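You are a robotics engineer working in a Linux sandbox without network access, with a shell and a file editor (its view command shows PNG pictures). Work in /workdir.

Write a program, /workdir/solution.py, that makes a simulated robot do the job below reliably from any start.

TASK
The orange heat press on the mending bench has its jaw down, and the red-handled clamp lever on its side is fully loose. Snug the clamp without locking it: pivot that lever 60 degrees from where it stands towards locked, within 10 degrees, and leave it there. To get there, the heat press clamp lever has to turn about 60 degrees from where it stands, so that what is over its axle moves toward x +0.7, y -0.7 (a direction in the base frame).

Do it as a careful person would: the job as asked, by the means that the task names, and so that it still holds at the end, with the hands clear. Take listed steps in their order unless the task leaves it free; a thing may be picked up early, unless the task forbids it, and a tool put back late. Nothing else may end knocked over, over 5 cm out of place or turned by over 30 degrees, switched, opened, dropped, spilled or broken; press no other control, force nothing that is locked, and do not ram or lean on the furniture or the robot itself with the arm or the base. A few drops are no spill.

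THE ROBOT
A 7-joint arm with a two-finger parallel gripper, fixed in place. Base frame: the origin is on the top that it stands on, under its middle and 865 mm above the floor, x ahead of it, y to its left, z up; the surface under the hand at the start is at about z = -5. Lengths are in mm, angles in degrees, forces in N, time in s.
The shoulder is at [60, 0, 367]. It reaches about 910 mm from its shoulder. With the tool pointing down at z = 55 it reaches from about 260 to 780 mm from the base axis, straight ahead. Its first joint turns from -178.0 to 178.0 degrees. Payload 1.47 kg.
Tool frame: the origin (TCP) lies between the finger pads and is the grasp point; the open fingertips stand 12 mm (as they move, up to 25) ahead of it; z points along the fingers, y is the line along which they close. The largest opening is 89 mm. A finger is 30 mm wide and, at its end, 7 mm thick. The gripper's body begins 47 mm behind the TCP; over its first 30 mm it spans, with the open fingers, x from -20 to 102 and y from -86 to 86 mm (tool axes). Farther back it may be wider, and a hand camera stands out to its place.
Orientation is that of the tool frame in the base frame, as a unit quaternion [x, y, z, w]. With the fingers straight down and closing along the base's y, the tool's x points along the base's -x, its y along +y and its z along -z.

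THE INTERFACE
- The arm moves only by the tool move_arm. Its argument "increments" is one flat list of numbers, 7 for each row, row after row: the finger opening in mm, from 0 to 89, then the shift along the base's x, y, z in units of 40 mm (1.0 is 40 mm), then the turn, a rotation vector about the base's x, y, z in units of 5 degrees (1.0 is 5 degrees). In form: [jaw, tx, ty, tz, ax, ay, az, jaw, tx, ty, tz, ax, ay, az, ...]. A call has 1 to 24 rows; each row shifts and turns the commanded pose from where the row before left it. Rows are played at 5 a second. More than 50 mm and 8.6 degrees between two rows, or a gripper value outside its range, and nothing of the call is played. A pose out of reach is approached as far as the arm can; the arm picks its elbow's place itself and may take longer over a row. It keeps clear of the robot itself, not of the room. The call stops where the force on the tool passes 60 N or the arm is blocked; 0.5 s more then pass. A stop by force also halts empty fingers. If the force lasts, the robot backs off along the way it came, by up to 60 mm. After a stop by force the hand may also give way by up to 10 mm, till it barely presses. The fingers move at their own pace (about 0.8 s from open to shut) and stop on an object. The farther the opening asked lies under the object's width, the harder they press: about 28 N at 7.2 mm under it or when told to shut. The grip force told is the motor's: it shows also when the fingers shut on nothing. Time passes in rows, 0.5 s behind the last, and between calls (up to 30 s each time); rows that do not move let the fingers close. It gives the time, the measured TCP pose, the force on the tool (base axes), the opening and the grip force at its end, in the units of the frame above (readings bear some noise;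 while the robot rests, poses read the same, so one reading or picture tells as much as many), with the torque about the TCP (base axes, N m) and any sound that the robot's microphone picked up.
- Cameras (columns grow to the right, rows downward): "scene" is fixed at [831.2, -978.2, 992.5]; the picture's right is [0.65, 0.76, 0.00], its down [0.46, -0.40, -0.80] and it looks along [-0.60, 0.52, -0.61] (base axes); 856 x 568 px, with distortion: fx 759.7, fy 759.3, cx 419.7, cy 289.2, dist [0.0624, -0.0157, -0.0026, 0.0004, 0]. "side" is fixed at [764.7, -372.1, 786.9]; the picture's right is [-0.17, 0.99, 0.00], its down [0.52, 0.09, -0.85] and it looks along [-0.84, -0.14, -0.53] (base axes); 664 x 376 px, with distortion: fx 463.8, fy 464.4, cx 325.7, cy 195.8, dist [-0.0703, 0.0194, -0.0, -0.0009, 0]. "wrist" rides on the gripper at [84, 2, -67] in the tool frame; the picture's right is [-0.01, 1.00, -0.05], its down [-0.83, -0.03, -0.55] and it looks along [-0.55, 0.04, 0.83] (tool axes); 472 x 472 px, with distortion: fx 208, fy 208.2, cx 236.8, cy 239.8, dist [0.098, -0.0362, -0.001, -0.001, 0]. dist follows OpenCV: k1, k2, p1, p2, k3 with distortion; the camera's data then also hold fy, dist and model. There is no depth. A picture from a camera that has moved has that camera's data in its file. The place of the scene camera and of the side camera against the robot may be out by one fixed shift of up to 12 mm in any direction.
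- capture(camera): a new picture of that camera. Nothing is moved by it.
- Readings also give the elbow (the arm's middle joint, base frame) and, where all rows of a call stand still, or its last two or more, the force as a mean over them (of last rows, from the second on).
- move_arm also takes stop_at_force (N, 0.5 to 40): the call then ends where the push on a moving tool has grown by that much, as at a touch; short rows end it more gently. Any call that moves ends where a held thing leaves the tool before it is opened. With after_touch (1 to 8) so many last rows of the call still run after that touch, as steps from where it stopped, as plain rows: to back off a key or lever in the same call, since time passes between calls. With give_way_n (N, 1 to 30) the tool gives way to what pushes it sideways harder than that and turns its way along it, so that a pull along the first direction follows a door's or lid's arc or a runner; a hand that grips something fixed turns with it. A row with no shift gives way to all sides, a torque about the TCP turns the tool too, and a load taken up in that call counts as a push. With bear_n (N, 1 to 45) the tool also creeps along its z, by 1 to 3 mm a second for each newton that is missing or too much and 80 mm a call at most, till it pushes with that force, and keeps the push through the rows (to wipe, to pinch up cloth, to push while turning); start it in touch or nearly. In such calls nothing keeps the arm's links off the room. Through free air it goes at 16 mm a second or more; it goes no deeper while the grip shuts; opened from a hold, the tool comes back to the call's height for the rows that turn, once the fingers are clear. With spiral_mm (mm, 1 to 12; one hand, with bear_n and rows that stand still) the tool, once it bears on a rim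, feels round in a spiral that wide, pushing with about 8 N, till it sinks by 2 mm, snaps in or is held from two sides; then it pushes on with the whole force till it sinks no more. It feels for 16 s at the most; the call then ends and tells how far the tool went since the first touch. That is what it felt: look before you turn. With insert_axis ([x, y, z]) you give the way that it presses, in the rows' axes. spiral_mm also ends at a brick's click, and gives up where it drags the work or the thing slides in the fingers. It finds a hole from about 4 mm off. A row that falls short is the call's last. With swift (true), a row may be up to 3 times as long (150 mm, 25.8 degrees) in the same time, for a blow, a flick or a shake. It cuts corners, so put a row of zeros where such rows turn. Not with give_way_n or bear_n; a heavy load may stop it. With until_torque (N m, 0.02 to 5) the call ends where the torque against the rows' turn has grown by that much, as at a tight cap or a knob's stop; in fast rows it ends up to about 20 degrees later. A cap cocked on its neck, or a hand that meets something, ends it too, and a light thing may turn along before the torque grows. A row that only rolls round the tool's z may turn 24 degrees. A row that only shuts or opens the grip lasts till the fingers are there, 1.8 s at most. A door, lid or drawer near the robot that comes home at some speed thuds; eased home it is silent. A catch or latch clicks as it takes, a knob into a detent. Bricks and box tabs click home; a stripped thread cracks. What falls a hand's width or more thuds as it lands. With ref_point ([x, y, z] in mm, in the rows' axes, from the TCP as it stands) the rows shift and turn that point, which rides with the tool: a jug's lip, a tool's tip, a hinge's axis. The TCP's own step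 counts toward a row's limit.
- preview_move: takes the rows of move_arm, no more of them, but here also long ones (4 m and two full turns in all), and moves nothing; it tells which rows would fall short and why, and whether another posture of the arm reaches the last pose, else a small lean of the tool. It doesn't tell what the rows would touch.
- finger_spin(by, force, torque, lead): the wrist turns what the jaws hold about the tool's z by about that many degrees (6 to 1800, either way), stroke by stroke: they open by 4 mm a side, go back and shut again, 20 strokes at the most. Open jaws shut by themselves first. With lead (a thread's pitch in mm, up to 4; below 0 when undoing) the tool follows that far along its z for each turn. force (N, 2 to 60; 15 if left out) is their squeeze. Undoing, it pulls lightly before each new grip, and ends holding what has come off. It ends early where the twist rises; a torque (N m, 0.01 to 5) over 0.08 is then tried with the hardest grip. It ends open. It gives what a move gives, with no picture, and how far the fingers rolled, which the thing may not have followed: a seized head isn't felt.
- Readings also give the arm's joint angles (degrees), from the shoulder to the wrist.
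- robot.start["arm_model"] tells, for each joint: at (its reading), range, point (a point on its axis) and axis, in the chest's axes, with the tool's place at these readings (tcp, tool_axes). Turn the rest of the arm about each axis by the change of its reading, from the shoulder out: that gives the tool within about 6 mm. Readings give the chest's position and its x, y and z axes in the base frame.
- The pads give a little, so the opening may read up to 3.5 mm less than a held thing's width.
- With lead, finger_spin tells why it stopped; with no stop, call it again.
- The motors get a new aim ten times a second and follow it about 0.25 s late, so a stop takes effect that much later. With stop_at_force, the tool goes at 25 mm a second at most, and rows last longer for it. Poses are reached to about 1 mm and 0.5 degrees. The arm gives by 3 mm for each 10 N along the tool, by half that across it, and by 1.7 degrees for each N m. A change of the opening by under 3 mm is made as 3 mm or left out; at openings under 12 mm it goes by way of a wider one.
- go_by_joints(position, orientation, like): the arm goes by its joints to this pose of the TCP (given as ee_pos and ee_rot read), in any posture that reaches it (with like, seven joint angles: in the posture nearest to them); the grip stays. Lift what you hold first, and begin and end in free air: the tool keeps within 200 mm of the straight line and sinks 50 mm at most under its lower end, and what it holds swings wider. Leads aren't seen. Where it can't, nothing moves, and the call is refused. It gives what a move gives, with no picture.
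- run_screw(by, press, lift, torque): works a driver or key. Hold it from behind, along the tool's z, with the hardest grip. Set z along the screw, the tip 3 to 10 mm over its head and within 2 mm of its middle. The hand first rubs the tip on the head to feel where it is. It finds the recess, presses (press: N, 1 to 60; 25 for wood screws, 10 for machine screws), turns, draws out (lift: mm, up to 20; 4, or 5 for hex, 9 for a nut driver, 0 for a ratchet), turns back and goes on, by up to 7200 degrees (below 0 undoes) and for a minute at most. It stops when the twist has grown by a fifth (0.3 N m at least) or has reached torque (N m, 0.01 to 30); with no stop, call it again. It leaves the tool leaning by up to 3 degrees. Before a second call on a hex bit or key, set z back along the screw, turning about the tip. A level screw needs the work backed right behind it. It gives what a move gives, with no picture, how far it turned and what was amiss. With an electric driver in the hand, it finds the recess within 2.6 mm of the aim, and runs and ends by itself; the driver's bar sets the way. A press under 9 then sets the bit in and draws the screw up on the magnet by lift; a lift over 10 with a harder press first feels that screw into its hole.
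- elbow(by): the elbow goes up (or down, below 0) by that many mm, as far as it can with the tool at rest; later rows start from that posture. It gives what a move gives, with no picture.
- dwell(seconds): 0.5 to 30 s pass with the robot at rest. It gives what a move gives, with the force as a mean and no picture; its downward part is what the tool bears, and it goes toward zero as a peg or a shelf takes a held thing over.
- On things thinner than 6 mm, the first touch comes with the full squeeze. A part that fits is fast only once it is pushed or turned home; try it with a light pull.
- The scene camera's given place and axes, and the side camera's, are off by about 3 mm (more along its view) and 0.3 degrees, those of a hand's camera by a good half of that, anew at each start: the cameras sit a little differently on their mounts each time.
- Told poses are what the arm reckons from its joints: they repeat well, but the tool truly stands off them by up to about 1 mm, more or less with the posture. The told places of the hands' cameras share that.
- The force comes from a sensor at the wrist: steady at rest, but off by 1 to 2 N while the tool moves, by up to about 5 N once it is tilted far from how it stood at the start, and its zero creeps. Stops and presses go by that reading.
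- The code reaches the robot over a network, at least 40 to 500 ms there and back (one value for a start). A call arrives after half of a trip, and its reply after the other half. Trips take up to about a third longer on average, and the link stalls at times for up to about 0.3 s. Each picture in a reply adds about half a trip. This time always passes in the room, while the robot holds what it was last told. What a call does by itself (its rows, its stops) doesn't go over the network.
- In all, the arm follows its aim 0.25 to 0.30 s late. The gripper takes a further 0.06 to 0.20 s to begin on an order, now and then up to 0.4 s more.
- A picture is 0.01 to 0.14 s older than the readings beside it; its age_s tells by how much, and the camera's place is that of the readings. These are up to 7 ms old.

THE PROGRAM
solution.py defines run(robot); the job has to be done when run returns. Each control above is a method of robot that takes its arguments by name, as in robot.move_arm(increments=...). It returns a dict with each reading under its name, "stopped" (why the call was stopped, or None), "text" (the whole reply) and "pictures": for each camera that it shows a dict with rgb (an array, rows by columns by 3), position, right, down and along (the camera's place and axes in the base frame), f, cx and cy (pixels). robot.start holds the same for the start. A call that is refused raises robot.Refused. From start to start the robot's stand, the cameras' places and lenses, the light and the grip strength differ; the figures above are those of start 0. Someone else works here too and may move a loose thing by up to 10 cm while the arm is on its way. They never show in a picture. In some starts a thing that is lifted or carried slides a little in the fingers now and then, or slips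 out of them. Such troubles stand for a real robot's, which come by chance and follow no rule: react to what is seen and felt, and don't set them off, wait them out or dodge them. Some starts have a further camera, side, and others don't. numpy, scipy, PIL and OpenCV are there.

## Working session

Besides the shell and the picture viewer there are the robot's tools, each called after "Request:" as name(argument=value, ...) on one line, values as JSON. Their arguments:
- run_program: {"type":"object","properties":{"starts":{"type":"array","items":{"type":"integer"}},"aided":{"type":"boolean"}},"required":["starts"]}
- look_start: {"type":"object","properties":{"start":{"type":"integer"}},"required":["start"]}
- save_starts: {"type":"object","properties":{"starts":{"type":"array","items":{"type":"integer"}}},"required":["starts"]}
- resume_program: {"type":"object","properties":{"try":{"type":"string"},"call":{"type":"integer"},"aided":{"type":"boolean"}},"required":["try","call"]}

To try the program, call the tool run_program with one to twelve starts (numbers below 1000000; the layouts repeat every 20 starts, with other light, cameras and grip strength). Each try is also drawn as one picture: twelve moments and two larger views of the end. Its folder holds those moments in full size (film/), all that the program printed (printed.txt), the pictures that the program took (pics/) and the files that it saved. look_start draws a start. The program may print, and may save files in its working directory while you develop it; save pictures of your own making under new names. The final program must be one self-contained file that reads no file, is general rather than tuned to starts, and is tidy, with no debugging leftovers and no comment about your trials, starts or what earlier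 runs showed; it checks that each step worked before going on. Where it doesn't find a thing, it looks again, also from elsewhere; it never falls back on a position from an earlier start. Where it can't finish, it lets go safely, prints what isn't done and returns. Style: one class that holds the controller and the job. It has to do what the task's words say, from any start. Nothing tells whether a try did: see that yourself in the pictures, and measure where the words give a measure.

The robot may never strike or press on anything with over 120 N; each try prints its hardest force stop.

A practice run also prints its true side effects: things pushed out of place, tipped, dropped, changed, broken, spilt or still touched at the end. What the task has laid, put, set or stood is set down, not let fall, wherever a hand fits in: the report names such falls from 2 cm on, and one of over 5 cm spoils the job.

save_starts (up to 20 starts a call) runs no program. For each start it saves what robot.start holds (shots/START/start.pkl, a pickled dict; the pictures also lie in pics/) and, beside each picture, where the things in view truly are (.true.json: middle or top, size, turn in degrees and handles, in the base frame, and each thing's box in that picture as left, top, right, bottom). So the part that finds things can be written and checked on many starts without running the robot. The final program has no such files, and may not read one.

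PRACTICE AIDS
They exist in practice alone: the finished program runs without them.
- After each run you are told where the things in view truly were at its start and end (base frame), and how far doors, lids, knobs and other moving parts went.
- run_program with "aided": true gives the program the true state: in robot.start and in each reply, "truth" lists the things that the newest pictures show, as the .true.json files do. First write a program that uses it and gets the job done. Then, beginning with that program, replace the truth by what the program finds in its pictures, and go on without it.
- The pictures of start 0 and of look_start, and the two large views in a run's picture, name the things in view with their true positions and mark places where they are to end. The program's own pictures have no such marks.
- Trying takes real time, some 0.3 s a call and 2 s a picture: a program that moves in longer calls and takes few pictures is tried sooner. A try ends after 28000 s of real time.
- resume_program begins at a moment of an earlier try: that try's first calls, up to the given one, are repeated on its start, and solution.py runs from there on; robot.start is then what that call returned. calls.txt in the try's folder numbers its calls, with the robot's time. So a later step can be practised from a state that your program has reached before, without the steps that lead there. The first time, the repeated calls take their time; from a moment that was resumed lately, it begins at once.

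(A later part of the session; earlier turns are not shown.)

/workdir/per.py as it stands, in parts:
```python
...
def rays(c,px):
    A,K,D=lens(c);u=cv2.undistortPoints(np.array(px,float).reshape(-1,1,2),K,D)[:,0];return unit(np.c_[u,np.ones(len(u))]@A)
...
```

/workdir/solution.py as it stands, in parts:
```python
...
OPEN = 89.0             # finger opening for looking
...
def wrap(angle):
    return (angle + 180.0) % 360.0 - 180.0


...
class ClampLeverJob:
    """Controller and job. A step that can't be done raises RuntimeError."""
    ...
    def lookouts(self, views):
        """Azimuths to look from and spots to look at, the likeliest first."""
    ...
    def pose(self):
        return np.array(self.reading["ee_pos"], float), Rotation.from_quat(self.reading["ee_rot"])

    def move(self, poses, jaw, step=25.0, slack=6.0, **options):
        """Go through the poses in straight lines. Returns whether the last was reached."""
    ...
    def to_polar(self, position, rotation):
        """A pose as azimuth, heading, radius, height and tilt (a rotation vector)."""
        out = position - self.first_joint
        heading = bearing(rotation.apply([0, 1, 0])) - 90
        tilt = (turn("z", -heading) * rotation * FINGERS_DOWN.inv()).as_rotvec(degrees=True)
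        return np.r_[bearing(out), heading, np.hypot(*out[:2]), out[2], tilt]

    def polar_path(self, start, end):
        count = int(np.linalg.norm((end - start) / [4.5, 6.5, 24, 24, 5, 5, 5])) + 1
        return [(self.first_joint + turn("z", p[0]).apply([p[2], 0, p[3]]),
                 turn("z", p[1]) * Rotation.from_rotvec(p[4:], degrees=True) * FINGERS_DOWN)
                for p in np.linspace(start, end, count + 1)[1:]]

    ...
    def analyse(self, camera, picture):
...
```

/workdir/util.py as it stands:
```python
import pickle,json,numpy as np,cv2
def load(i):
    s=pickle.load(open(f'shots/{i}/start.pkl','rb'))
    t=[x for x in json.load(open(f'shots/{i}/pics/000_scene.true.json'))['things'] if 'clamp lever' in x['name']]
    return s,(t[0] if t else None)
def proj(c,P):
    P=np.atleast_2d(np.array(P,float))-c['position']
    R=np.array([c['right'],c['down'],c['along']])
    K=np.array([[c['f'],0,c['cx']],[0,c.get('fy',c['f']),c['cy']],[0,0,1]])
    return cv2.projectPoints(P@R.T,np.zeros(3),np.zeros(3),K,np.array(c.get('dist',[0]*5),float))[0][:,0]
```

Request:
run_program(starts=[1,9,18,20])

```text
start 1: the program ran to its end; ended at 55 s after 34 calls; force stops 0; side effects: none; picture: runs/005_start1/film.png
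truly, at the start (base frame, mm): heat press clamp lever middle [586.0, 70.0, 209.0], turned to 100.0 degrees (shut 0.0, open 100.0)
truly, at the end (base frame, mm): heat press clamp lever middle [648.0, 130.0, 186.0], turned to 40.1 degrees (shut 0.0, open 100.0); green button drawer middle [708.0, -47.0, 364.0], slid to 0.0 (shut 0.0, open 110.0); purple button drawer middle [708.0, -47.0, 449.0], slid to 0.0 (shut 0.0, open 110.0); blue button drawer middle [819.0, 61.0, 364.0], slid to 0.0 (shut 0.0, open 110.0); pink button drawer middle [819.0, 61.0, 449.0], slid to 0.0 (shut 0.0, open 110.0); brass button drawer middle [708.0, -47.0, 534.0], slid to 0.0 (shut 0.0, open 110.0); coat button drawer middle [819.0, 61.0, 534.0], slid to 0.0 (shut 0.0, open 110.0); presser foot lever middle [507.0, -74.0, 160.0], slid to 0.2 (shut 0.0, open 15.0); heat press lid middle [732.0, 154.0, 89.0], turned to -0.3 degrees (shut 0.0, open 62.0); heat press dial middle [581.0, 202.0, 27.0], turned to 0.0 degrees (shut 0.0, open 200.0); tiny button drawer middle [708.0, -47.0, 619.0], slid to 0.0 (shut 0.0, open 110.0); thread tension dial middle [385.0, -116.0, 231.0], turned to 90.0 degrees (shut 0.0, open 180.0); odd button drawer middle [819.0, 61.0, 619.0], slid to 0.0 (shut 0.0, open 110.0); red button drawer middle [930.0, 169.0, 364.0], slid to 0.0 (shut 0.0, open 110.0); yellow button drawer middle [930.0, 169.0, 449.0], slid to 0.0 (shut 0.0, open 110.0); needle bar middle [466.0, -89.0, 125.0], slid to -0.0 (shut 0.0, open 14.0)
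truly, parts that move: heat press clamp lever turns from 0 (shut) to 100 (open) degrees: 100 at the start, 40.1 to 100 on the way, 40.1 at the end; thread tension dial turns from 0 (shut) to 180 (open) degrees: 90 at the start, 90 to 90 on the way, 90 at the end; presser foot lever slides from 0 (shut) to 15 (open) mm: 0.2 at the start, 0.2 to 0.2 on the way, 0.2 at the end; needle bar slides from 0 (shut) to 14 (open) mm: -0 at the start, -0 to -0 on the way, -0 at the end; purple button drawer slides from 0 (shut) to 110 (open) mm: 0 at the start, 0 to 0 on the way, 0 at the end; brass button drawer slides from 0 (shut) to 110 (open) mm: 0 at the start, 0 to 0 on the way, 0 at the end; bobbin winder slides from 0 (shut) to 14 (open) mm: 0 at the start, 0 to 0 on the way, 0 at the end; green button drawer slides from 0 (shut) to 110 (open) mm: 0 at the start, 0 to 0 on the way, 0 at the end
Done: the clamp lever has turned 59.5 of 60 degrees.

start 9: the program ran to its end; ended at 62 s after 36 calls; force stops 0; side effects: none; picture: runs/005_start9/film.png
truly, at the start (base frame, mm): heat press clamp lever middle [240.0, -384.0, 211.0], turned to 100.0 degrees (shut 0.0, open 100.0); thread spool middle [-31.0, -612.0, 463.0], turned 174.0 degrees; thread spool middle [6.0, -617.0, 463.0], turned 174.0 degrees; thread spool middle [42.0, -621.0, 463.0], turned 177.0 degrees; thread spool middle [-13.0, -615.0, 553.0], turned 176.0 degrees; thread spool middle [85.0, -625.0, 463.0], turned 174.0 degrees; thread spool middle [36.0, -621.0, 553.0], turned 172.0 degrees; thread spool middle [80.0, -623.0, 553.0], turned -174.0 degrees; thread spool middle [-165.0, -603.0, 463.0], turned 172.0 degrees; thread spool middle [-160.0, -425.0, 293.0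], turned 86.0 degrees; thread tension dial middle [-32.0, -357.0, 233.0], turned to 90.0 degrees (shut 0.0, open 180.0); purple button drawer middle [234.0, -553.0, 451.0], slid to 0.0 (shut 0.0, open 110.0); thread spool middle [-219.0, -598.0, 463.0], turned 170.0 degrees; brass button drawer middle [234.0, -553.0, 536.0], slid to 0.0 (shut 0.0, open 110.0); green button drawer middle [234.0, -553.0, 366.0], slid to 0.0 (shut 0.0, open 110.0); shirt button middle [226.0, -600.0, 350.0], turned 177.0 degrees
truly, at the end (base frame, mm): heat press clamp lever middle [325.0, -391.0, 190.0], turned to 41.9 degrees (shut 0.0, open 100.0); green button drawer middle [234.0, -553.0, 366.0], slid to 0.0 (shut 0.0, open 110.0); purple button drawer middle [234.0, -553.0, 451.0], slid to 0.0 (shut 0.0, open 110.0); blue button drawer middle [388.0, -565.0, 366.0], slid to 0.0 (shut 0.0, open 110.0); pink button drawer middle [388.0, -565.0, 451.0], slid to 0.0 (shut 0.0, open 110.0); brass button drawer middle [234.0, -553.0, 536.0], slid to 0.0 (shut 0.0, open 110.0); coat button drawer middle [388.0, -565.0, 536.0], slid to 0.0 (shut 0.0, open 110.0); shirt button middle [226.0, -600.0, 350.0], turned 177.0 degrees; presser foot lever middle [80.0, -421.0, 161.0], slid to 0.2 (shut 0.0, open 15.0); heat press lid middle [400.0, -437.0, 91.0], turned to -0.2 degrees (shut 0.0, open 62.0); heat press dial middle [335.0, -293.0, 29.0], turned to 0.0 degrees (shut 0.0, open 200.0); tiny button drawer middle [234.0, -553.0, 621.0], slid to 0.0 (shut 0.0, open 110.0); thread tension dial middle [-32.0, -357.0, 233.0], turned to 90.0 degrees (shut 0.0, open 180.0); odd button drawer middle [388.0, -565.0, 621.0], slid to 0.0 (shut 0.0, open 110.0); red button drawer middle [543.0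, -576.0, 366.0], slid to 0.0 (shut 0.0, open 110.0); yellow button drawer middle [543.0, -576.0, 451.0], slid to 0.0 (shut 0.0, open 110.0)
truly, parts that move: heat press clamp lever turns from 0 (shut) to 100 (open) degrees: 100 at the start, 41.9 to 100 on the way, 41.9 at the end; thread tension dial turns from 0 (shut) to 180 (open) degrees: 90 at the start, 90 to 90 on the way, 90 at the end; purple button drawer slides from 0 (shut) to 110 (open) mm: 0 at the start, 0 to 0 on the way, 0 at the end; brass button drawer slides from 0 (shut) to 110 (open) mm: 0 at the start, 0 to 0 on the way, 0 at the end; green button drawer slides from 0 (shut) to 110 (open) mm: 0 at the start, 0 to 0 on the way, 0 at the end; presser foot lever slides from 0 (shut) to 15 (open) mm: 0.2 at the start, 0.2 to 0.2 on the way, 0.2 at the end; tiny button drawer slides from 0 (shut) to 110 (open) mm: 0 at the start, 0 to 0 on the way, 0 at the end; pink button drawer slides from 0 (shut) to 110 (open) mm: 0 at the start, 0 to 0 on the way, 0 at the end
Done: the clamp lever has turned 58.1 of 60 degrees.

start 18: the program ran to its end; ended at 85 s after 44 calls; force stops 0; side effects: none; picture: runs/005_start18/film.png
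truly, at the start (base frame, mm): heat press clamp lever middle [559.0, 74.0, 208.0], turned to 100.0 degrees (shut 0.0, open 100.0); thread tension dial middle [365.0, -119.0, 230.0], turned to 90.0 degrees (shut 0.0, open 180.0); thread spool middle [336.0, -261.0, 290.0], turned 136.0 degrees; coat button middle [664.0, -73.0, 432.0], turned 178.0 degrees; thread spool middle [563.0, -280.0, 460.0], turned -136.0 degrees; thread spool middle [536.0, -308.0, 460.0], turned -125.0 degrees; coat button middle [671.0, -92.0, 517.0], turned -152.0 degrees; purple button drawer middle [686.0, -38.0, 448.0], slid to 0.0 (shut 0.0, open 110.0); presser foot lever middle [486.0, -73.0, 158.0], slid to 0.2 (shut 0.0, open 15.0); green button drawer middle [686.0, -38.0, 363.0], slid to 0.0 (shut 0.0, open 110.0); thread spool middle [508.0, -336.0, 460.0], turned -130.0 degrees; brass button drawer middle [686.0, -38.0, 533.0], slid to 0.0 (shut 0.0, open 110.0); bobbin winder middle [246.0, -285.0, 272.0], slid to 0.0 (shut 0.0, open 14.0); coat button middle [701.0, -30.0, 347.0], turned -82.0 degrees; thread spool middle [471.0, -377.0, 460.0], turned -137.0 degrees; shirt button middle [716.0, -12.0, 347.0], turned -170.0 degrees
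truly, at the end (base frame, mm): heat press clamp lever middle [618.0, 136.0, 187.0], turned to 41.4 degrees (shut 0.0, open 100.0); green button drawer middle [686.0, -38.0, 363.0], slid to 0.0 (shut 0.0, open 110.0); shirt button middle [716.0, -12.0, 347.0], turned -170.0 degrees; purple button drawer middle [686.0, -38.0, 448.0], slid to 0.0 (shut 0.0, open 110.0); coat button middle [701.0, -30.0, 347.0], turned -82.0 degrees; blue button drawer middle [793.0, 74.0, 363.0], slid to 0.0 (shut 0.0, open 110.0); pink button drawer middle [793.0, 74.0, 448.0], slid to 0.0 (shut 0.0, open 110.0); coat button middle [664.0, -73.0, 432.0], turned 178.0 degrees; brass button drawer middle [686.0, -38.0, 533.0], slid to 0.0 (shut 0.0, open 110.0); coat button drawer middle [793.0, 74.0, 533.0], slid to 0.0 (shut 0.0, open 110.0); coat button middle [671.0, -92.0, 517.0], turned -152.0 degrees; presser foot lever middle [486.0, -73.0, 158.0], slid to 0.2 (shut 0.0, open 15.0); heat press lid middle [702.0, 164.0, 88.0], turned to -0.2 degrees (shut 0.0, open 62.0); heat press dial middle [549.0, 206.0, 26.0], turned to 0.0 degrees (shut 0.0, open 200.0); coat button middle [715.0, -27.0, 602.0], turned -134.0 degrees; tiny button drawer middle [686.0, -38.0, 618.0], slid to 0.0 (shut 0.0, open 110.0)
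truly, parts that move: heat press clamp lever turns from 0 (shut) to 100 (open) degrees: 100 at the start, 41.4 to 100 on the way, 41.4 at the end; thread tension dial turns from 0 (shut) to 180 (open) degrees: 90 at the start, 90 to 90 on the way, 90 at the end; purple button drawer slides from 0 (shut) to 110 (open) mm: 0 at the start, 0 to 0 on the way, 0 at the end; presser foot lever slides from 0 (shut) to 15 (open) mm: 0.2 at the start, 0.2 to 0.2 on the way, 0.2 at the end; green button drawer slides from 0 (shut) to 110 (open) mm: 0 at the start, 0 to 0 on the way, 0 at the end; brass button drawer slides from 0 (shut) to 110 (open) mm: 0 at the start, 0 to 0 on the way, 0 at the end; bobbin winder slides from 0 (shut) to 14 (open) mm: 0 at the start, 0 to 0 on the way, 0 at the end; tiny button drawer slides from 0 (shut) to 110 (open) mm: 0 at the start, 0 to 0 on the way, 0 at the end
Done: the clamp lever has turned 58.0 of 60 degrees.

start 20: the program ran to its end; ended at 63 s after 35 calls; force stops 0; side effects: none; picture: runs/005_start20/film.png
truly, at the start (base frame, mm): heat press clamp lever middle [102.0, -572.0, 208.0], turned to 100.0 degrees (shut 0.0, open 100.0); thread tension dial middle [-92.0, -380.0, 230.0], turned to 90.0 degrees (shut 0.0, open 180.0); presser foot lever middle [-46.0, -500.0, 158.0], slid to 0.2 (shut 0.0, open 15.0); purple button drawer middle [-9.0, -699.0, 448.0], slid to 0.0 (shut 0.0, open 110.0)
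truly, at the end (base frame, mm): heat press clamp lever middle [165.0, -632.0, 185.0], turned to 40.2 degrees (shut 0.0, open 100.0); green button drawer middle [-9.0, -699.0, 363.0], slid to 0.0 (shut 0.0, open 110.0); purple button drawer middle [-9.0, -699.0, 448.0], slid to 0.0 (shut 0.0, open 110.0); coat button middle [-5.0, -723.0, 347.0], turned 110.0 degrees; blue button drawer middle [104.0, -806.0, 363.0], slid to 0.0 (shut 0.0, open 110.0); pink button drawer middle [104.0, -806.0, 448.0], slid to 0.0 (shut 0.0, open 110.0); coat button middle [-26.0, -720.0, 432.0], turned 107.0 degrees; brass button drawer middle [-9.0, -699.0, 533.0], slid to 0.0 (shut 0.0, open 110.0); shirt button middle [-48.0, -692.0, 347.0], turned 98.0 degrees; coat button middle [-43.0, -715.0, 347.0], turned 104.0 degrees; coat button drawer middle [104.0, -806.0, 533.0], slid to 0.0 (shut 0.0, open 110.0); coat button middle [-54.0, -725.0, 432.0], turned 136.0 degrees; coat button middle [-46.0, -718.0, 517.0], turned 103.0 degrees; presser foot lever middle [-46.0, -500.0, 158.0], slid to 0.2 (shut 0.0, open 15.0); heat press lid middle [193.0, -714.0, 88.0], turned to -0.2 degrees (shut 0.0, open 62.0); heat press dial middle [234.0, -561.0, 26.0], turned to 0.0 degrees (shut 0.0, open 200.0)
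truly, parts that move: heat press clamp lever turns from 0 (shut) to 100 (open) degrees: 100 at the start, 40.2 to 100 on the way, 40.2 at the end; thread tension dial turns from 0 (shut) to 180 (open) degrees: 90 at the start, 90 to 90 on the way, 90 at the end; presser foot lever slides from 0 (shut) to 15 (open) mm: 0.2 at the start, 0.2 to 0.2 on the way, 0.2 at the end; purple button drawer slides from 0 (shut) to 110 (open) mm: 0 at the start, 0 to 0 on the way, 0 at the end; needle bar slides from 0 (shut) to 14 (open) mm: -0 at the start, -0 to -0 on the way, -0 at the end; bobbin winder slides from 0 (shut) to 14 (open) mm: 0 at the start, 0 to 0 on the way, 0 at the end; green button drawer slides from 0 (shut) to 110 (open) mm: 0 at the start, 0 to 0 on the way, 0 at the end; heat press dial turns from 0 (shut) to 200 (open) degrees: 0 at the start, 0 to 0 on the way, 0 at the end
Done: the clamp lever has turned 59.8 of 60 degrees.
```

View /workdir/runs/005_start18/film.png

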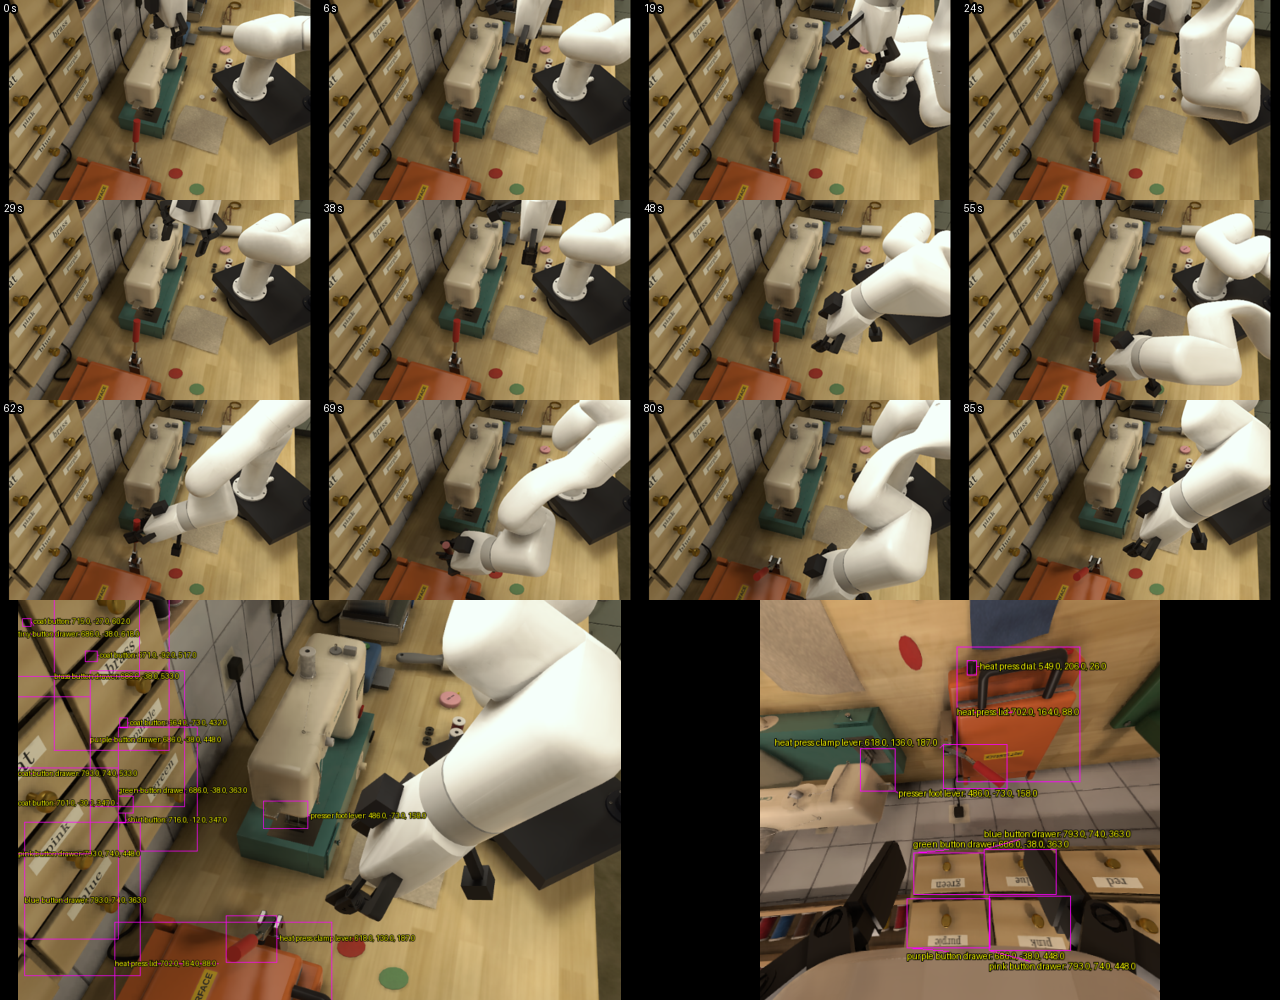

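```bash
cd /workdir; cp solution.py clean.py; cut -c1-150 runs/005_start18/calls.txt
```

```text
1 5.7 s move_arm
2 11.1 s move_arm
3 13.2 s move_arm
4 18.6 s move_arm
5 24.0 s move_arm
6 25.8 s elbow
7 27.6 s move_arm
8 28.7 s dwell
9 28.8 s capture
10 30.0 s dwell
11 30.1 s capture
12 31.2 s dwell
13 31.3 s capture
14 37.5 s move_arm
15 42.9 s move_arm
16 44.3 s move_arm
17 45.2 s elbow
18 48.0 s move_arm
19 48.8 s move_arm
20 49.9 s dwell
21 49.9 s capture
22 51.7 s move_arm
23 52.8 s dwell
24 52.8 s capture
25 54.7 s move_arm
26 55.8 s dwell
27 55.9 s capture
28 59.3 s move_arm
29 62.4 s move_arm
30 63.7 s move_arm
31 64.7 s move_arm
32 66.9 s move_arm
33 69.1 s move_arm
34 71.4 s move_arm
35 73.4 s move_arm
36 74.8 s move_arm
37 76.7 s move_arm
38 78.7 s move_arm
39 79.8 s dwell
40 79.8 s capture
41 81.3 s move_arm
42 82.4 s dwell
43 82.4 s capture
44 84.6 s move_arm
```

```bash
cd /workdir; cat > tail.py <<'E'


class Logged:
    def __init__(s, robot, drop=()):
        s.r = robot; s.Refused = robot.Refused; s.start = dict(robot.start)
        s.start["pictures"] = {k: v for k, v in robot.start["pictures"].items() if k not in drop}
        s.f = open("trace.txt", "w"); s.note("start", s.start)
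    def note(s, name, r):
        if "ee_pos" in r and name != "dwell":
            extra = [l for l in r["text"].split("\n") if l.split(":")[0] not in ("time", "ee_pos", "ee_rot", "wrist_force", "ft_torque", "grip_width", "finger_force", "joint angles", "elbow", "chest position", "chest axes") and "joints allow" not in l]
            print(name[:4], r["time"], np.round(r["ee_pos"]).astype(int), "q", np.round(r["joint angles"]).astype(int), "F %.1f T %.2f" % (np.linalg.norm(r["wrist_force"]), np.linalg.norm(r["ft_torque"])), r["grip_width"], *extra, file=s.f, flush=True)
    def __getattr__(s, name):
        def call(**kw):
            try:
                r = getattr(s.r, name)(**kw)
            except s.Refused as e:
                print(name, "REFUSED", e, file=s.f, flush=True); raise
            s.note(name, r); return r
        return call


def run(robot):
    ClampLeverJob(Logged(robot, DROP)).run()
E
(cat clean.py tail.py; echo 'DROP=("side",)') > solution.py
```

```text
(no output)
```

Request:
run_program(starts=[18,8])

```text
start 18: the program ran to its end; ended at 83 s after 42 calls; force stops 0; side effects: none; picture: runs/006_start18/film.png
truly, at the start (base frame, mm): heat press clamp lever middle [559.0, 74.0, 208.0], turned to 100.0 degrees (shut 0.0, open 100.0); thread tension dial middle [365.0, -119.0, 230.0], turned to 90.0 degrees (shut 0.0, open 180.0); thread spool middle [336.0, -261.0, 290.0], turned 136.0 degrees; coat button middle [664.0, -73.0, 432.0], turned 178.0 degrees; thread spool middle [563.0, -280.0, 460.0], turned -136.0 degrees; thread spool middle [536.0, -308.0, 460.0], turned -125.0 degrees; coat button middle [671.0, -92.0, 517.0], turned -152.0 degrees; purple button drawer middle [686.0, -38.0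, 448.0], slid to 0.0 (shut 0.0, open 110.0); presser foot lever middle [486.0, -73.0, 158.0], slid to 0.2 (shut 0.0, open 15.0); green button drawer middle [686.0, -38.0, 363.0], slid to 0.0 (shut 0.0, open 110.0); thread spool middle [508.0, -336.0, 460.0], turned -130.0 degrees; brass button drawer middle [686.0, -38.0, 533.0], slid to 0.0 (shut 0.0, open 110.0); bobbin winder middle [246.0, -285.0, 272.0], slid to 0.0 (shut 0.0, open 14.0); coat button middle [701.0, -30.0, 347.0], turned -82.0 degrees; thread spool middle [471.0, -377.0, 460.0], turned -137.0 degrees; shirt button middle [716.0, -12.0, 347.0], turned -170.0 degrees
truly, at the end (base frame, mm): heat press clamp lever middle [618.0, 136.0, 186.0], turned to 41.2 degrees (shut 0.0, open 100.0); green button drawer middle [686.0, -38.0, 363.0], slid to 0.0 (shut 0.0, open 110.0); shirt button middle [716.0, -12.0, 347.0], turned -170.0 degrees; purple button drawer middle [686.0, -38.0, 448.0], slid to 0.0 (shut 0.0, open 110.0); coat button middle [701.0, -30.0, 347.0], turned -82.0 degrees; blue button drawer middle [793.0, 74.0, 363.0], slid to 0.0 (shut 0.0, open 110.0); pink button drawer middle [793.0, 74.0, 448.0], slid to 0.0 (shut 0.0, open 110.0); coat button middle [664.0, -73.0, 432.0], turned 178.0 degrees; brass button drawer middle [686.0, -38.0, 533.0], slid to 0.0 (shut 0.0, open 110.0); coat button drawer middle [793.0, 74.0, 533.0], slid to 0.0 (shut 0.0, open 110.0); coat button middle [671.0, -92.0, 517.0], turned -152.0 degrees; presser foot lever middle [486.0, -73.0, 158.0], slid to 0.2 (shut 0.0, open 15.0); heat press lid middle [702.0, 164.0, 88.0], turned to -0.2 degrees (shut 0.0, open 62.0); heat press dial middle [549.0, 206.0, 26.0], turned to 0.0 degrees (shut 0.0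, open 200.0); coat button middle [715.0, -27.0, 602.0], turned -134.0 degrees; tiny button drawer middle [686.0, -38.0, 618.0], slid to 0.0 (shut 0.0, open 110.0)
truly, parts that move: heat press clamp lever turns from 0 (shut) to 100 (open) degrees: 100 at the start, 41.2 to 100 on the way, 41.2 at the end; thread tension dial turns from 0 (shut) to 180 (open) degrees: 90 at the start, 90 to 90 on the way, 90 at the end; purple button drawer slides from 0 (shut) to 110 (open) mm: 0 at the start, 0 to 0 on the way, 0 at the end; presser foot lever slides from 0 (shut) to 15 (open) mm: 0.2 at the start, 0.2 to 0.2 on the way, 0.2 at the end; green button drawer slides from 0 (shut) to 110 (open) mm: 0 at the start, 0 to 0 on the way, 0 at the end; brass button drawer slides from 0 (shut) to 110 (open) mm: 0 at the start, 0 to 0 on the way, 0 at the end; bobbin winder slides from 0 (shut) to 14 (open) mm: 0 at the start, 0 to 0 on the way, 0 at the end; tiny button drawer slides from 0 (shut) to 110 (open) mm: 0 at the start, 0 to 0 on the way, 0 at the end
Done: the clamp lever has turned 58.6 of 60 degrees.

start 8: the program ran to its end; ended at 104 s after 42 calls; force stops 0; side effects: none; picture: runs/006_start8/film.png
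truly, at the start (base frame, mm): heat press clamp lever middle [570.0, 103.0, 208.0], turned to 100.0 degrees (shut 0.0, open 100.0); thread tension dial middle [389.0, -103.0, 230.0], turned to 90.0 degrees (shut 0.0, open 180.0); thread spool middle [370.0, -247.0, 290.0], turned 140.0 degrees; bobbin winder middle [281.0, -277.0, 273.0], slid to 0.0 (shut 0.0, open 14.0); thread spool middle [572.0, -279.0, 460.0], turned -121.0 degrees; thread spool middle [598.0, -250.0, 460.0], turned -132.0 degrees; thread spool middle [547.0, -310.0, 460.0], turned -126.0 degrees; presser foot lever middle [506.0, -49.0, 159.0], slid to 0.2 (shut 0.0, open 15.0); thread spool middle [623.0, -223.0, 460.0], turned -132.0 degrees; thread spool middle [573.0, -275.0, 550.0], turned -139.0 degrees; thread spool middle [512.0, -353.0, 460.0], turned -133.0 degrees; thread spool middle [546.0, -310.0, 550.0], turned -132.0 degrees; thread spool middle [647.0, -195.0, 460.0], turned -129.0 degrees; thread spool middle [611.0, -237.0, 550.0], turned -129.0 degrees; needle bar middle [467.0, -67.0, 124.0], slid to -0.0 (shut 0.0, open 14.0); thread spool middle [510.0, -351.0, 550.0], turned -142.0 degrees
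truly, at the end (base frame, mm): heat press clamp lever middle [625.0, 170.0, 186.0], turned to 40.6 degrees (shut 0.0, open 100.0); green button drawer middle [703.0, 0.0, 363.0], slid to 0.0 (shut 0.0, open 110.0); purple button drawer middle [703.0, 0.0, 448.0], slid to 0.0 (shut 0.0, open 110.0); blue button drawer middle [802.0, 119.0, 363.0], slid to 0.0 (shut 0.0, open 110.0); pink button drawer middle [802.0, 119.0, 448.0], slid to 0.0 (shut 0.0, open 110.0); brass button drawer middle [703.0, 0.0, 533.0], slid to 0.0 (shut 0.0, open 110.0); coat button drawer middle [802.0, 119.0, 533.0], slid to 0.0 (shut 0.0, open 110.0); presser foot lever middle [506.0, -49.0, 159.0], slid to 0.2 (shut 0.0, open 15.0); heat press lid middle [705.0, 203.0, 88.0], turned to -0.3 degrees (shut 0.0, open 62.0); tiny button drawer middle [703.0, 0.0, 618.0], slid to 0.0 (shut 0.0, open 110.0); thread tension dial middle [389.0, -103.0, 230.0], turned to 90.0 degrees (shut 0.0, open 180.0); odd button drawer middle [802.0, 119.0, 618.0], slid to 0.0 (shut 0.0, open 110.0); red button drawer middle [901.0, 239.0, 363.0], slid to 0.0 (shut 0.0, open 110.0); yellow button drawer middle [901.0, 239.0, 448.0], slid to 0.0 (shut 0.0, open 110.0); needle bar middle [467.0, -67.0, 124.0], slid to -0.0 (shut 0.0, open 14.0); iron-on patch middle [418.0, 234.0, -4.0], turned 160.0 degrees
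truly, parts that move: heat press clamp lever turns from 0 (shut) to 100 (open) degrees: 100 at the start, 40.6 to 100 on the way, 40.6 at the end; thread tension dial turns from 0 (shut) to 180 (open) degrees: 90 at the start, 90 to 90 on the way, 90 at the end; bobbin winder slides from 0 (shut) to 14 (open) mm: 0 at the start, 0 to 0 on the way, 0 at the end; presser foot lever slides from 0 (shut) to 15 (open) mm: 0.2 at the start, 0.2 to 0.2 on the way, 0.2 at the end; needle bar slides from 0 (shut) to 14 (open) mm: -0 at the start, -0 to -0 on the way, -0 at the end; purple button drawer slides from 0 (shut) to 110 (open) mm: 0 at the start, 0 to 0 on the way, 0 at the end; brass button drawer slides from 0 (shut) to 110 (open) mm: 0 at the start, 0 to 0 on the way, 0 at the end; green button drawer slides from 0 (shut) to 110 (open) mm: 0 at the start, 0 to 0 on the way, 0 at the end
Done: the clamp lever has turned 59.5 of 60 degrees.
```

```bash
cd /workdir; for d in runs/006*; do echo $d; cat $d/trace.txt | cut -c1-220; done
```

```text
runs/006_start18
star 0.0 [394 -55 437] q [-94 -59  48 121  41 103 127] F 0.0 T 0.00 89.0
move 5.5 [336  45 450] q [-75 -68  39 126  39 111   6] F 0.7 T 0.09 89.0
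move 10.9 [301 142 450] q [ -70  -80   37  124   45  124 -136] F 0.4 T 0.05 89.0
move 13.1 [284 166 450] q [ -68  -83   36  123   47  127 -175] F 0.1 T 0.01 89.0 out of reach, approached as far as the arm can: row 8 (row 8: the arm would meet the robot's body; short by 4.0 mm and 6.0 degrees)
move 18.5 [322 100 450] q [-111  -97   23  118   51  149  -66] F 0.2 T 0.03 89.0
move 23.9 [339  23 450] q [-138 -101   17  116   49  157   59] F 0.8 T 0.07 89.0
elbo 25.6 [339  23 450] q [-74 -64  39 126  36 108 111] F 0.4 T 0.04 89.0 out of reach, approached as far as the arm can: row 1
move 27.4 [396  29 463] q [-76 -68  34 135  57 100 108] F 0.3 T 0.05 89.0
move 35.7 [335  56 450] q [-73 -68  39 125  39 112  -1] F 0.1 T 0.02 89.0
move 41.1 [322  99 450] q [ -73  -75   38  124   43  118 -152] F 0.6 T 0.05 89.0
move 42.5 [319 105 450] q [ -71  -74   38  125   43  118 -173] F 0.5 T 0.06 89.0
elbo 43.3 [319 105 450] q [ -71  -74   38  125   43  118 -173] F 0.4 T 0.06 89.0 out of reach, approached as far as the arm can: row 1
move 46.1 [473 169 326] q [ -66  -95   67  129   67   82 -158] F 0.9 T 0.09 89.0
move 46.9 [473 169 326] q [ -66  -95   67  130   66   80 -158] F 0.4 T 0.06 89.0
move 49.8 [485 115 285] q [ -59 -112   78  145   86   70 -169] F 0.6 T 0.10 89.0 out of reach, approached as far as the arm can: row 4 (row 4: the arm would meet the robot's body; short by 23.0 mm and 5.0 degrees)
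move 52.9 [558 176 286] q [ -87  -93   75  101   55   86 -120] F 0.4 T 0.05 89.0
move 57.2 [502  93 274] q [-46 -25  69 149 -79  24 -27] F 0.9 T 0.13 56.0
move 60.6 [550  66 239] q [-84 -20 100 140 -95  25 -15] F 0.7 T 0.09 56.0
move 62.0 [551  67 241] q [-83 -19  99 140 -96  24 -15] F 5.0 T 0.11 19.5 mean force: [3.61, 3.16, 0.74]
move 63.0 [550  65 240] q [-83 -19  99 141 -96  24 -15] F 5.3 T 0.10 24.0
move 65.2 [570  86 243] q [-93 -23 113 133 -67  31 -50] F 1.2 T 0.05 23.0
move 67.3 [596 113 242] q [-103  -31  126  120  -49   42  -75] F 0.8 T 0.05 23.0
move 69.5 [617 135 228] q [-110  -42  134  105  -39   54  -92] F 0.8 T 0.03 23.0
move 71.5 [634 153 212] q [-116  -52  140   89  -35   67 -106] F 0.7 T 0.02 23.0
move 72.9 [634 153 212] q [-116  -52  140   89  -35   67 -106] F 0.2 T 0.02 56.0 mean force: [0.1, -0.07, 0.06]
move 74.7 [613 207 240] q [-112  -52  141   84  -32   75 -108] F 0.5 T 0.08 56.0
move 76.7 [559 263 299] q [-106  -21  140  106  -23   54  -86] F 0.2 T 0.03 89.0
move 79.3 [572 189 243] q [-98 -22 127 126 -58  34 -64] F 0.8 T 0.10 89.0
move 82.5 [502 203 395] q [-86   6 127 114 -38  70 -82] F 0.7 T 0.08 89.0
runs/006_start8
star 0.0 [316 -53 452] q [-77 -59  34 129  29 103 129] F 0.0 T 0.00 88.8
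move 6.0 [336  51 450] q [-74 -68  39 126  39 111  -4] F 0.0 T 0.01 88.8
move 11.9 [294 155 451] q [ -69  -81   36  123   46  125 -145] F 0.1 T 0.03 88.8
move 14.1 [279 174 450] q [ -68  -84   35  122   47  128 -175] F 0.3 T 0.04 88.8 out of reach, approached as far as the arm can: row 6 (row 6: the arm would meet the robot's body; short by 4.0 mm and 5.0 degrees)
move 20.0 [318 111 450] q [-110  -98   22  118   51  150  -67] F 0.4 T 0.05 88.8
move 25.8 [337  36 450] q [-136 -101   17  116   49  158   59] F 0.4 T 0.04 88.8
elbo 28.0 [338  36 450] q [-76 -67  39 126  38 111 108] F 0.2 T 0.02 88.8 out of reach, approached as far as the arm can: row 1
move 30.3 [395  44 464] q [-76 -69  34 134  58 102 107] F 1.0 T 0.13 88.8
move 41.0 [331  69 449] q [-73 -70  39 125  40 113  -3] F 0.1 T 0.01 88.8
move 46.9 [318 110 450] q [ -70  -75   38  124   43  118 -152] F 0.2 T 0.04 88.8
move 48.7 [315 117 450] q [ -70  -76   38  124   44  119 -175] F 0.2 T 0.04 88.8
elbo 50.1 [315 116 450] q [ -70  -76   38  124   44  119 -175] F 0.2 T 0.05 88.8 out of reach, approached as far as the arm can: row 1
move 53.6 [474 192 326] q [ -66  -94   67  128   67   81 -158] F 1.2 T 0.09 88.8
move 54.8 [476 192 326] q [ -66  -94   67  127   67   81 -159] F 1.4 T 0.13 88.8
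move 59.1 [493 137 283] q [ -59 -114   78  143   88   71 -170] F 1.7 T 0.15 88.8 out of reach, approached as far as the arm can: row 4 (row 4: the arm would meet the robot's body; short by 22.0 mm and 5.0 degrees)
move 64.0 [560 204 286] q [ -86  -92   76   99   55   84 -120] F 1.6 T 0.22 88.8
move 69.8 [511 119 272] q [-46 -18  72 146 -84  28 -26] F 2.1 T 0.20 56.0
move 73.6 [563  94 238] q [-88 -22 106 137 -96  22 -14] F 2.1 T 0.21 56.0
move 75.8 [562  96 239] q [-87 -21 105 137 -97  22 -14] F 6.0 T 0.21 19.6 mean force: [1.46, 1.84, 4.03]
move 77.8 [561  94 237] q [-87 -21 105 138 -98  22 -13] F 4.4 T 0.18 24.1
move 80.5 [582 118 243] q [-95 -25 117 130 -67  30 -51] F 2.7 T 0.27 23.1
move 83.1 [604 144 240] q [-104  -32  129  117  -49   42  -75] F 2.7 T 0.31 23.1
move 85.8 [624 169 227] q [-110  -44  137  101  -39   55  -93] F 2.9 T 0.33 23.1
move 88.3 [640 186 210] q [-116  -54  142   86  -36   67 -106] F 3.0 T 0.37 23.1
move 90.3 [640 186 210] q [-116  -54  142   86  -36   67 -106] F 2.6 T 0.39 56.4 mean force: [0.69, -0.97, 2.34]
move 92.5 [616 240 238] q [-112  -54  142   80  -33   75 -108] F 2.3 T 0.34 56.4
move 94.9 [558 292 297] q [-107  -22  143  104  -23   53  -88] F 1.1 T 0.15 88.8
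move 99.2 [576 219 242] q [-99 -24 130 123 -58  33 -65] F 2.0 T 0.20 88.8
move 103.9 [505 230 393] q [-89   2 130 113 -36  67 -85] F 1.3 T 0.14 88.8
```

```bash
cd /workdir; python3 - <<'E'
from per import *
from util import *
s,t=load(2);c=s['pictures']['scene'];r=rays(c,[681,163])[0];print('pole',c['position']-r*c['position'][2]/r[2])
for i in range(20,40):
    s,t=load(i);print(i,np.round(s['ee_pos']).astype(int),np.round(s['joint angles']).astype(int))
E
(cat clean.py tail.py; cat <<'E'
def run(robot):
    J=ClampLeverJob(Logged(robot));R=J.robot
    views=[J.analyse(n,p) for n,p in R.start["pictures"].items()]
    az,spot=J.lookouts(views)[0]
    T=[370,450,0,0,0]
    here=J.to_polar(*J.pose());roll=J.reading["joint angles"][6];roll+=wrap(here[0]-here[1]+180-roll)
    eased=np.r_[here[0],here[1]+roll-np.clip(roll,-120,120),T];roll=np.clip(roll,-120,120)
    J.move(J.polar_path(here,eased),OPEN)
    J.reading=R.elbow(by=200)
    swung=np.r_[az,eased[1]+az-here[0],T]
    J.move(J.polar_path(eased,swung),OPEN)
    un=swung.copy();un[1]+=roll+110
    J.move(J.polar_path(swung,un),OPEN)
    J.reading=R.elbow(by=200)
    p,r=J.pose()
    try: R.go_by_joints(position=p.tolist(),orientation=r.as_quat().tolist(),like=[az,-15,0,110,0,85,-110])
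    except R.Refused: pass
E
) > solution.py
```

```text
pole [-2.06852957e+02  1.50239135e+02  1.13686838e-13]
20 [ 227 -322  449] [-65 -22   2 119   1  84 116]
21 [299 353 485] [  48   -9    7  101    1   88 -125]
22 [ 409 -180  417] [-43 -17  14 119   4  78 149]
23 [ 369 -280  403] [-48 -12   6 117   1  75 137]
24 [428 138 448] [  89  -31  -51  113  -24   88 -137]
25 [ 250 -346  459] [-64 -16   2 112   1  84 118]
26 [ 357 -111  434] [-92 -53  43 126  34  97 122]
27 [309 345 484] [  46   -9    7  101    1   88 -127]
28 [384 291 496] [  37   -7    5   97    1   90 -138]
29 [ 190 -324  446] [-72 -25   3 122   1  84 111]
30 [397 238 490] [  44  -12   -7  102   -1   89 -143]
31 [ 366 -178  433] [-41 -24   8 123   4  81 146]
32 [465 262 467] [  26    1    6   92    0   86 -147]
33 [ 472 -118  423] [-58 -13  37 112   8  78 158]
34 [400  68 416] [  83  -48  -48  125  -34   92 -135]
35 [ 394 -139  466] [-37 -22  11 116   4  86 153]
36 [476 242 473] [  23    1    7   92    0   87 -150]
37 [ 383 -237  502] [-45 -13   7 102   2  91 142]
38 [397 238 456] [  44  -13   -8  109   -2   83 -143]
39 [349  79 456] [  64  -43  -31  126  -20   93 -141]
```

Request:
run_program(starts=[18,9], aided=true)

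```text
start 18: the program ran to its end; ended at 19 s after 7 calls; force stops 0; side effects: none; picture: runs/007_start18/film.png
truly, at the start (base frame, mm): heat press clamp lever middle [559.0, 74.0, 208.0], turned to 100.0 degrees (shut 0.0, open 100.0); thread tension dial middle [365.0, -119.0, 230.0], turned to 90.0 degrees (shut 0.0, open 180.0); thread spool middle [336.0, -261.0, 290.0], turned 136.0 degrees; coat button middle [664.0, -73.0, 432.0], turned 178.0 degrees; thread spool middle [563.0, -280.0, 460.0], turned -136.0 degrees; thread spool middle [536.0, -308.0, 460.0], turned -125.0 degrees; coat button middle [671.0, -92.0, 517.0], turned -152.0 degrees; purple button drawer middle [686.0, -38.0, 448.0], slid to 0.0 (shut 0.0, open 110.0); presser foot lever middle [486.0, -73.0, 158.0], slid to 0.2 (shut 0.0, open 15.0); green button drawer middle [686.0, -38.0, 363.0], slid to 0.0 (shut 0.0, open 110.0); thread spool middle [508.0, -336.0, 460.0], turned -130.0 degrees; brass button drawer middle [686.0, -38.0, 533.0], slid to 0.0 (shut 0.0, open 110.0); bobbin winder middle [246.0, -285.0, 272.0], slid to 0.0 (shut 0.0, open 14.0); coat button middle [701.0, -30.0, 347.0], turned -82.0 degrees; thread spool middle [471.0, -377.0, 460.0], turned -137.0 degrees; shirt button middle [716.0, -12.0, 347.0], turned -170.0 degrees
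truly, at the end (base frame, mm): heat press clamp lever middle [559.0, 74.0, 208.0], turned to 100.0 degrees (shut 0.0, open 100.0)
truly, parts that move: heat press clamp lever turns from 0 (shut) to 100 (open) degrees: 100 at the start, 100 to 100 on the way, 100 at the end; thread tension dial turns from 0 (shut) to 180 (open) degrees: 90 at the start, 90 to 90 on the way, 90 at the end; purple button drawer slides from 0 (shut) to 110 (open) mm: 0 at the start, 0 to 0 on the way, 0 at the end; presser foot lever slides from 0 (shut) to 15 (open) mm: 0.2 at the start, 0.2 to 0.2 on the way, 0.2 at the end; green button drawer slides from 0 (shut) to 110 (open) mm: 0 at the start, 0 to 0 on the way, 0 at the end; brass button drawer slides from 0 (shut) to 110 (open) mm: 0 at the start, 0 to 0 on the way, 0 at the end; bobbin winder slides from 0 (shut) to 14 (open) mm: 0 at the start, 0 to 0 on the way, 0 at the end; tiny button drawer slides from 0 (shut) to 110 (open) mm: 0 at the start, 0 to 0 on the way, 0 at the end

start 9: the program ran to its end; ended at 17 s after 7 calls; force stops 0; side effects: none; picture: runs/007_start9/film.png
truly, at the start (base frame, mm): heat press clamp lever middle [240.0, -384.0, 211.0], turned to 100.0 degrees (shut 0.0, open 100.0); thread spool middle [-31.0, -612.0, 463.0], turned 174.0 degrees; thread spool middle [6.0, -617.0, 463.0], turned 174.0 degrees; thread spool middle [42.0, -621.0, 463.0], turned 177.0 degrees; thread spool middle [-13.0, -615.0, 553.0], turned 176.0 degrees; thread spool middle [85.0, -625.0, 463.0], turned 174.0 degrees; thread spool middle [36.0, -621.0, 553.0], turned 172.0 degrees; thread spool middle [80.0, -623.0, 553.0], turned -174.0 degrees; thread spool middle [-165.0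, -603.0, 463.0], turned 172.0 degrees; thread spool middle [-160.0, -425.0, 293.0], turned 86.0 degrees; thread tension dial middle [-32.0, -357.0, 233.0], turned to 90.0 degrees (shut 0.0, open 180.0); purple button drawer middle [234.0, -553.0, 451.0], slid to 0.0 (shut 0.0, open 110.0); thread spool middle [-219.0, -598.0, 463.0], turned 170.0 degrees; brass button drawer middle [234.0, -553.0, 536.0], slid to 0.0 (shut 0.0, open 110.0); green button drawer middle [234.0, -553.0, 366.0], slid to 0.0 (shut 0.0, open 110.0); shirt button middle [226.0, -600.0, 350.0], turned 177.0 degrees
truly, at the end (base frame, mm): heat press clamp lever middle [240.0, -384.0, 211.0], turned to 100.0 degrees (shut 0.0, open 100.0); pink button drawer middle [388.0, -565.0, 451.0], slid to 0.0 (shut 0.0, open 110.0)
truly, parts that move: heat press clamp lever turns from 0 (shut) to 100 (open) degrees: 100 at the start, 100 to 100 on the way, 100 at the end; thread tension dial turns from 0 (shut) to 180 (open) degrees: 90 at the start, 90 to 90 on the way, 90 at the end; purple button drawer slides from 0 (shut) to 110 (open) mm: 0 at the start, 0 to 0 on the way, 0 at the end; brass button drawer slides from 0 (shut) to 110 (open) mm: 0 at the start, 0 to 0 on the way, 0 at the end; green button drawer slides from 0 (shut) to 110 (open) mm: 0 at the start, 0 to 0 on the way, 0 at the end; bobbin winder slides from 0 (shut) to 14 (open) mm: 0 at the start, 0 to 0 on the way, 0 at the end; presser foot lever slides from 0 (shut) to 15 (open) mm: 0.2 at the start, 0.2 to 0.2 on the way, 0.2 at the end; pink button drawer slides from 0 (shut) to 110 (open) mm: 0 at the start, 0 to 0 on the way, 0 at the end
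```

```bash
cd /workdir; cp clean.py solution.py; for d in runs/007*; do echo $d; cat $d/trace.txt | cut -c1-220; done
```

```text
runs/007_start18
star 0.0 [394 -55 437] q [-94 -59  48 121  41 103 127] F 0.0 T 0.00 89.0
move 2.4 [425 -60 450] q [-87 -44  51 115  33  95  87] F 0.5 T 0.07 89.0
elbo 4.0 [425 -61 450] q [-38 -23  23 117   9  84 111] F 0.4 T 0.02 89.0 out of reach, approached as far as the arm can: row 1
move 8.0 [298 284 450] q [ -8 -32  43 116  21  88 100] F 0.6 T 0.06 89.0
move 13.4 [298 284 450] q [ 24 -22  21 117   7  84 -40] F 0.5 T 0.07 89.0
move 16.4 [298 284 450] q [  38  -22   10  118    3   83 -113] F 0.4 T 0.05 89.0
elbo 17.3 [298 284 450] q [  38  -22   10  118    3   83 -113] F 0.5 T 0.04 89.0 out of reach, approached as far as the arm can: row 1
go_b 18.5 [298 284 450] q [  58  -21   -6  118   -3   83 -108] F 0.2 T 0.04 89.0
runs/007_start9
star 0.0 [  -3 -450  452] q [-100   -4    2  101    0   83   82] F 0.0 T 0.00 88.9
move 1.9 [   9 -366  450] q [-99 -21   1 118   0  83  82] F 0.3 T 0.04 88.9
elbo 2.9 [   9 -367  450] q [-99 -21   1 118   0  83  82] F 0.5 T 0.05 88.9 out of reach, approached as far as the arm can: row 1
move 7.9 [ 411 -115  450] q [-63 -27  35 117  15  86  68] F 0.3 T 0.06 88.9
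move 13.4 [ 412 -116  450] q [-34 -21  13 117   5  84 -76] F 0.6 T 0.08 88.9
move 15.2 [ 412 -115  450] q [ -27  -21    7  117    2   84 -112] F 0.3 T 0.04 88.9
elbo 16.2 [ 412 -116  450] q [ -27  -21    7  117    2   84 -112] F 0.2 T 0.04 88.9 out of reach, approached as far as the arm can: row 1
go_b 17.4 [ 412 -115  450] q [ -14  -21   -3  117   -1   84 -109] F 0.5 T 0.08 88.9
```

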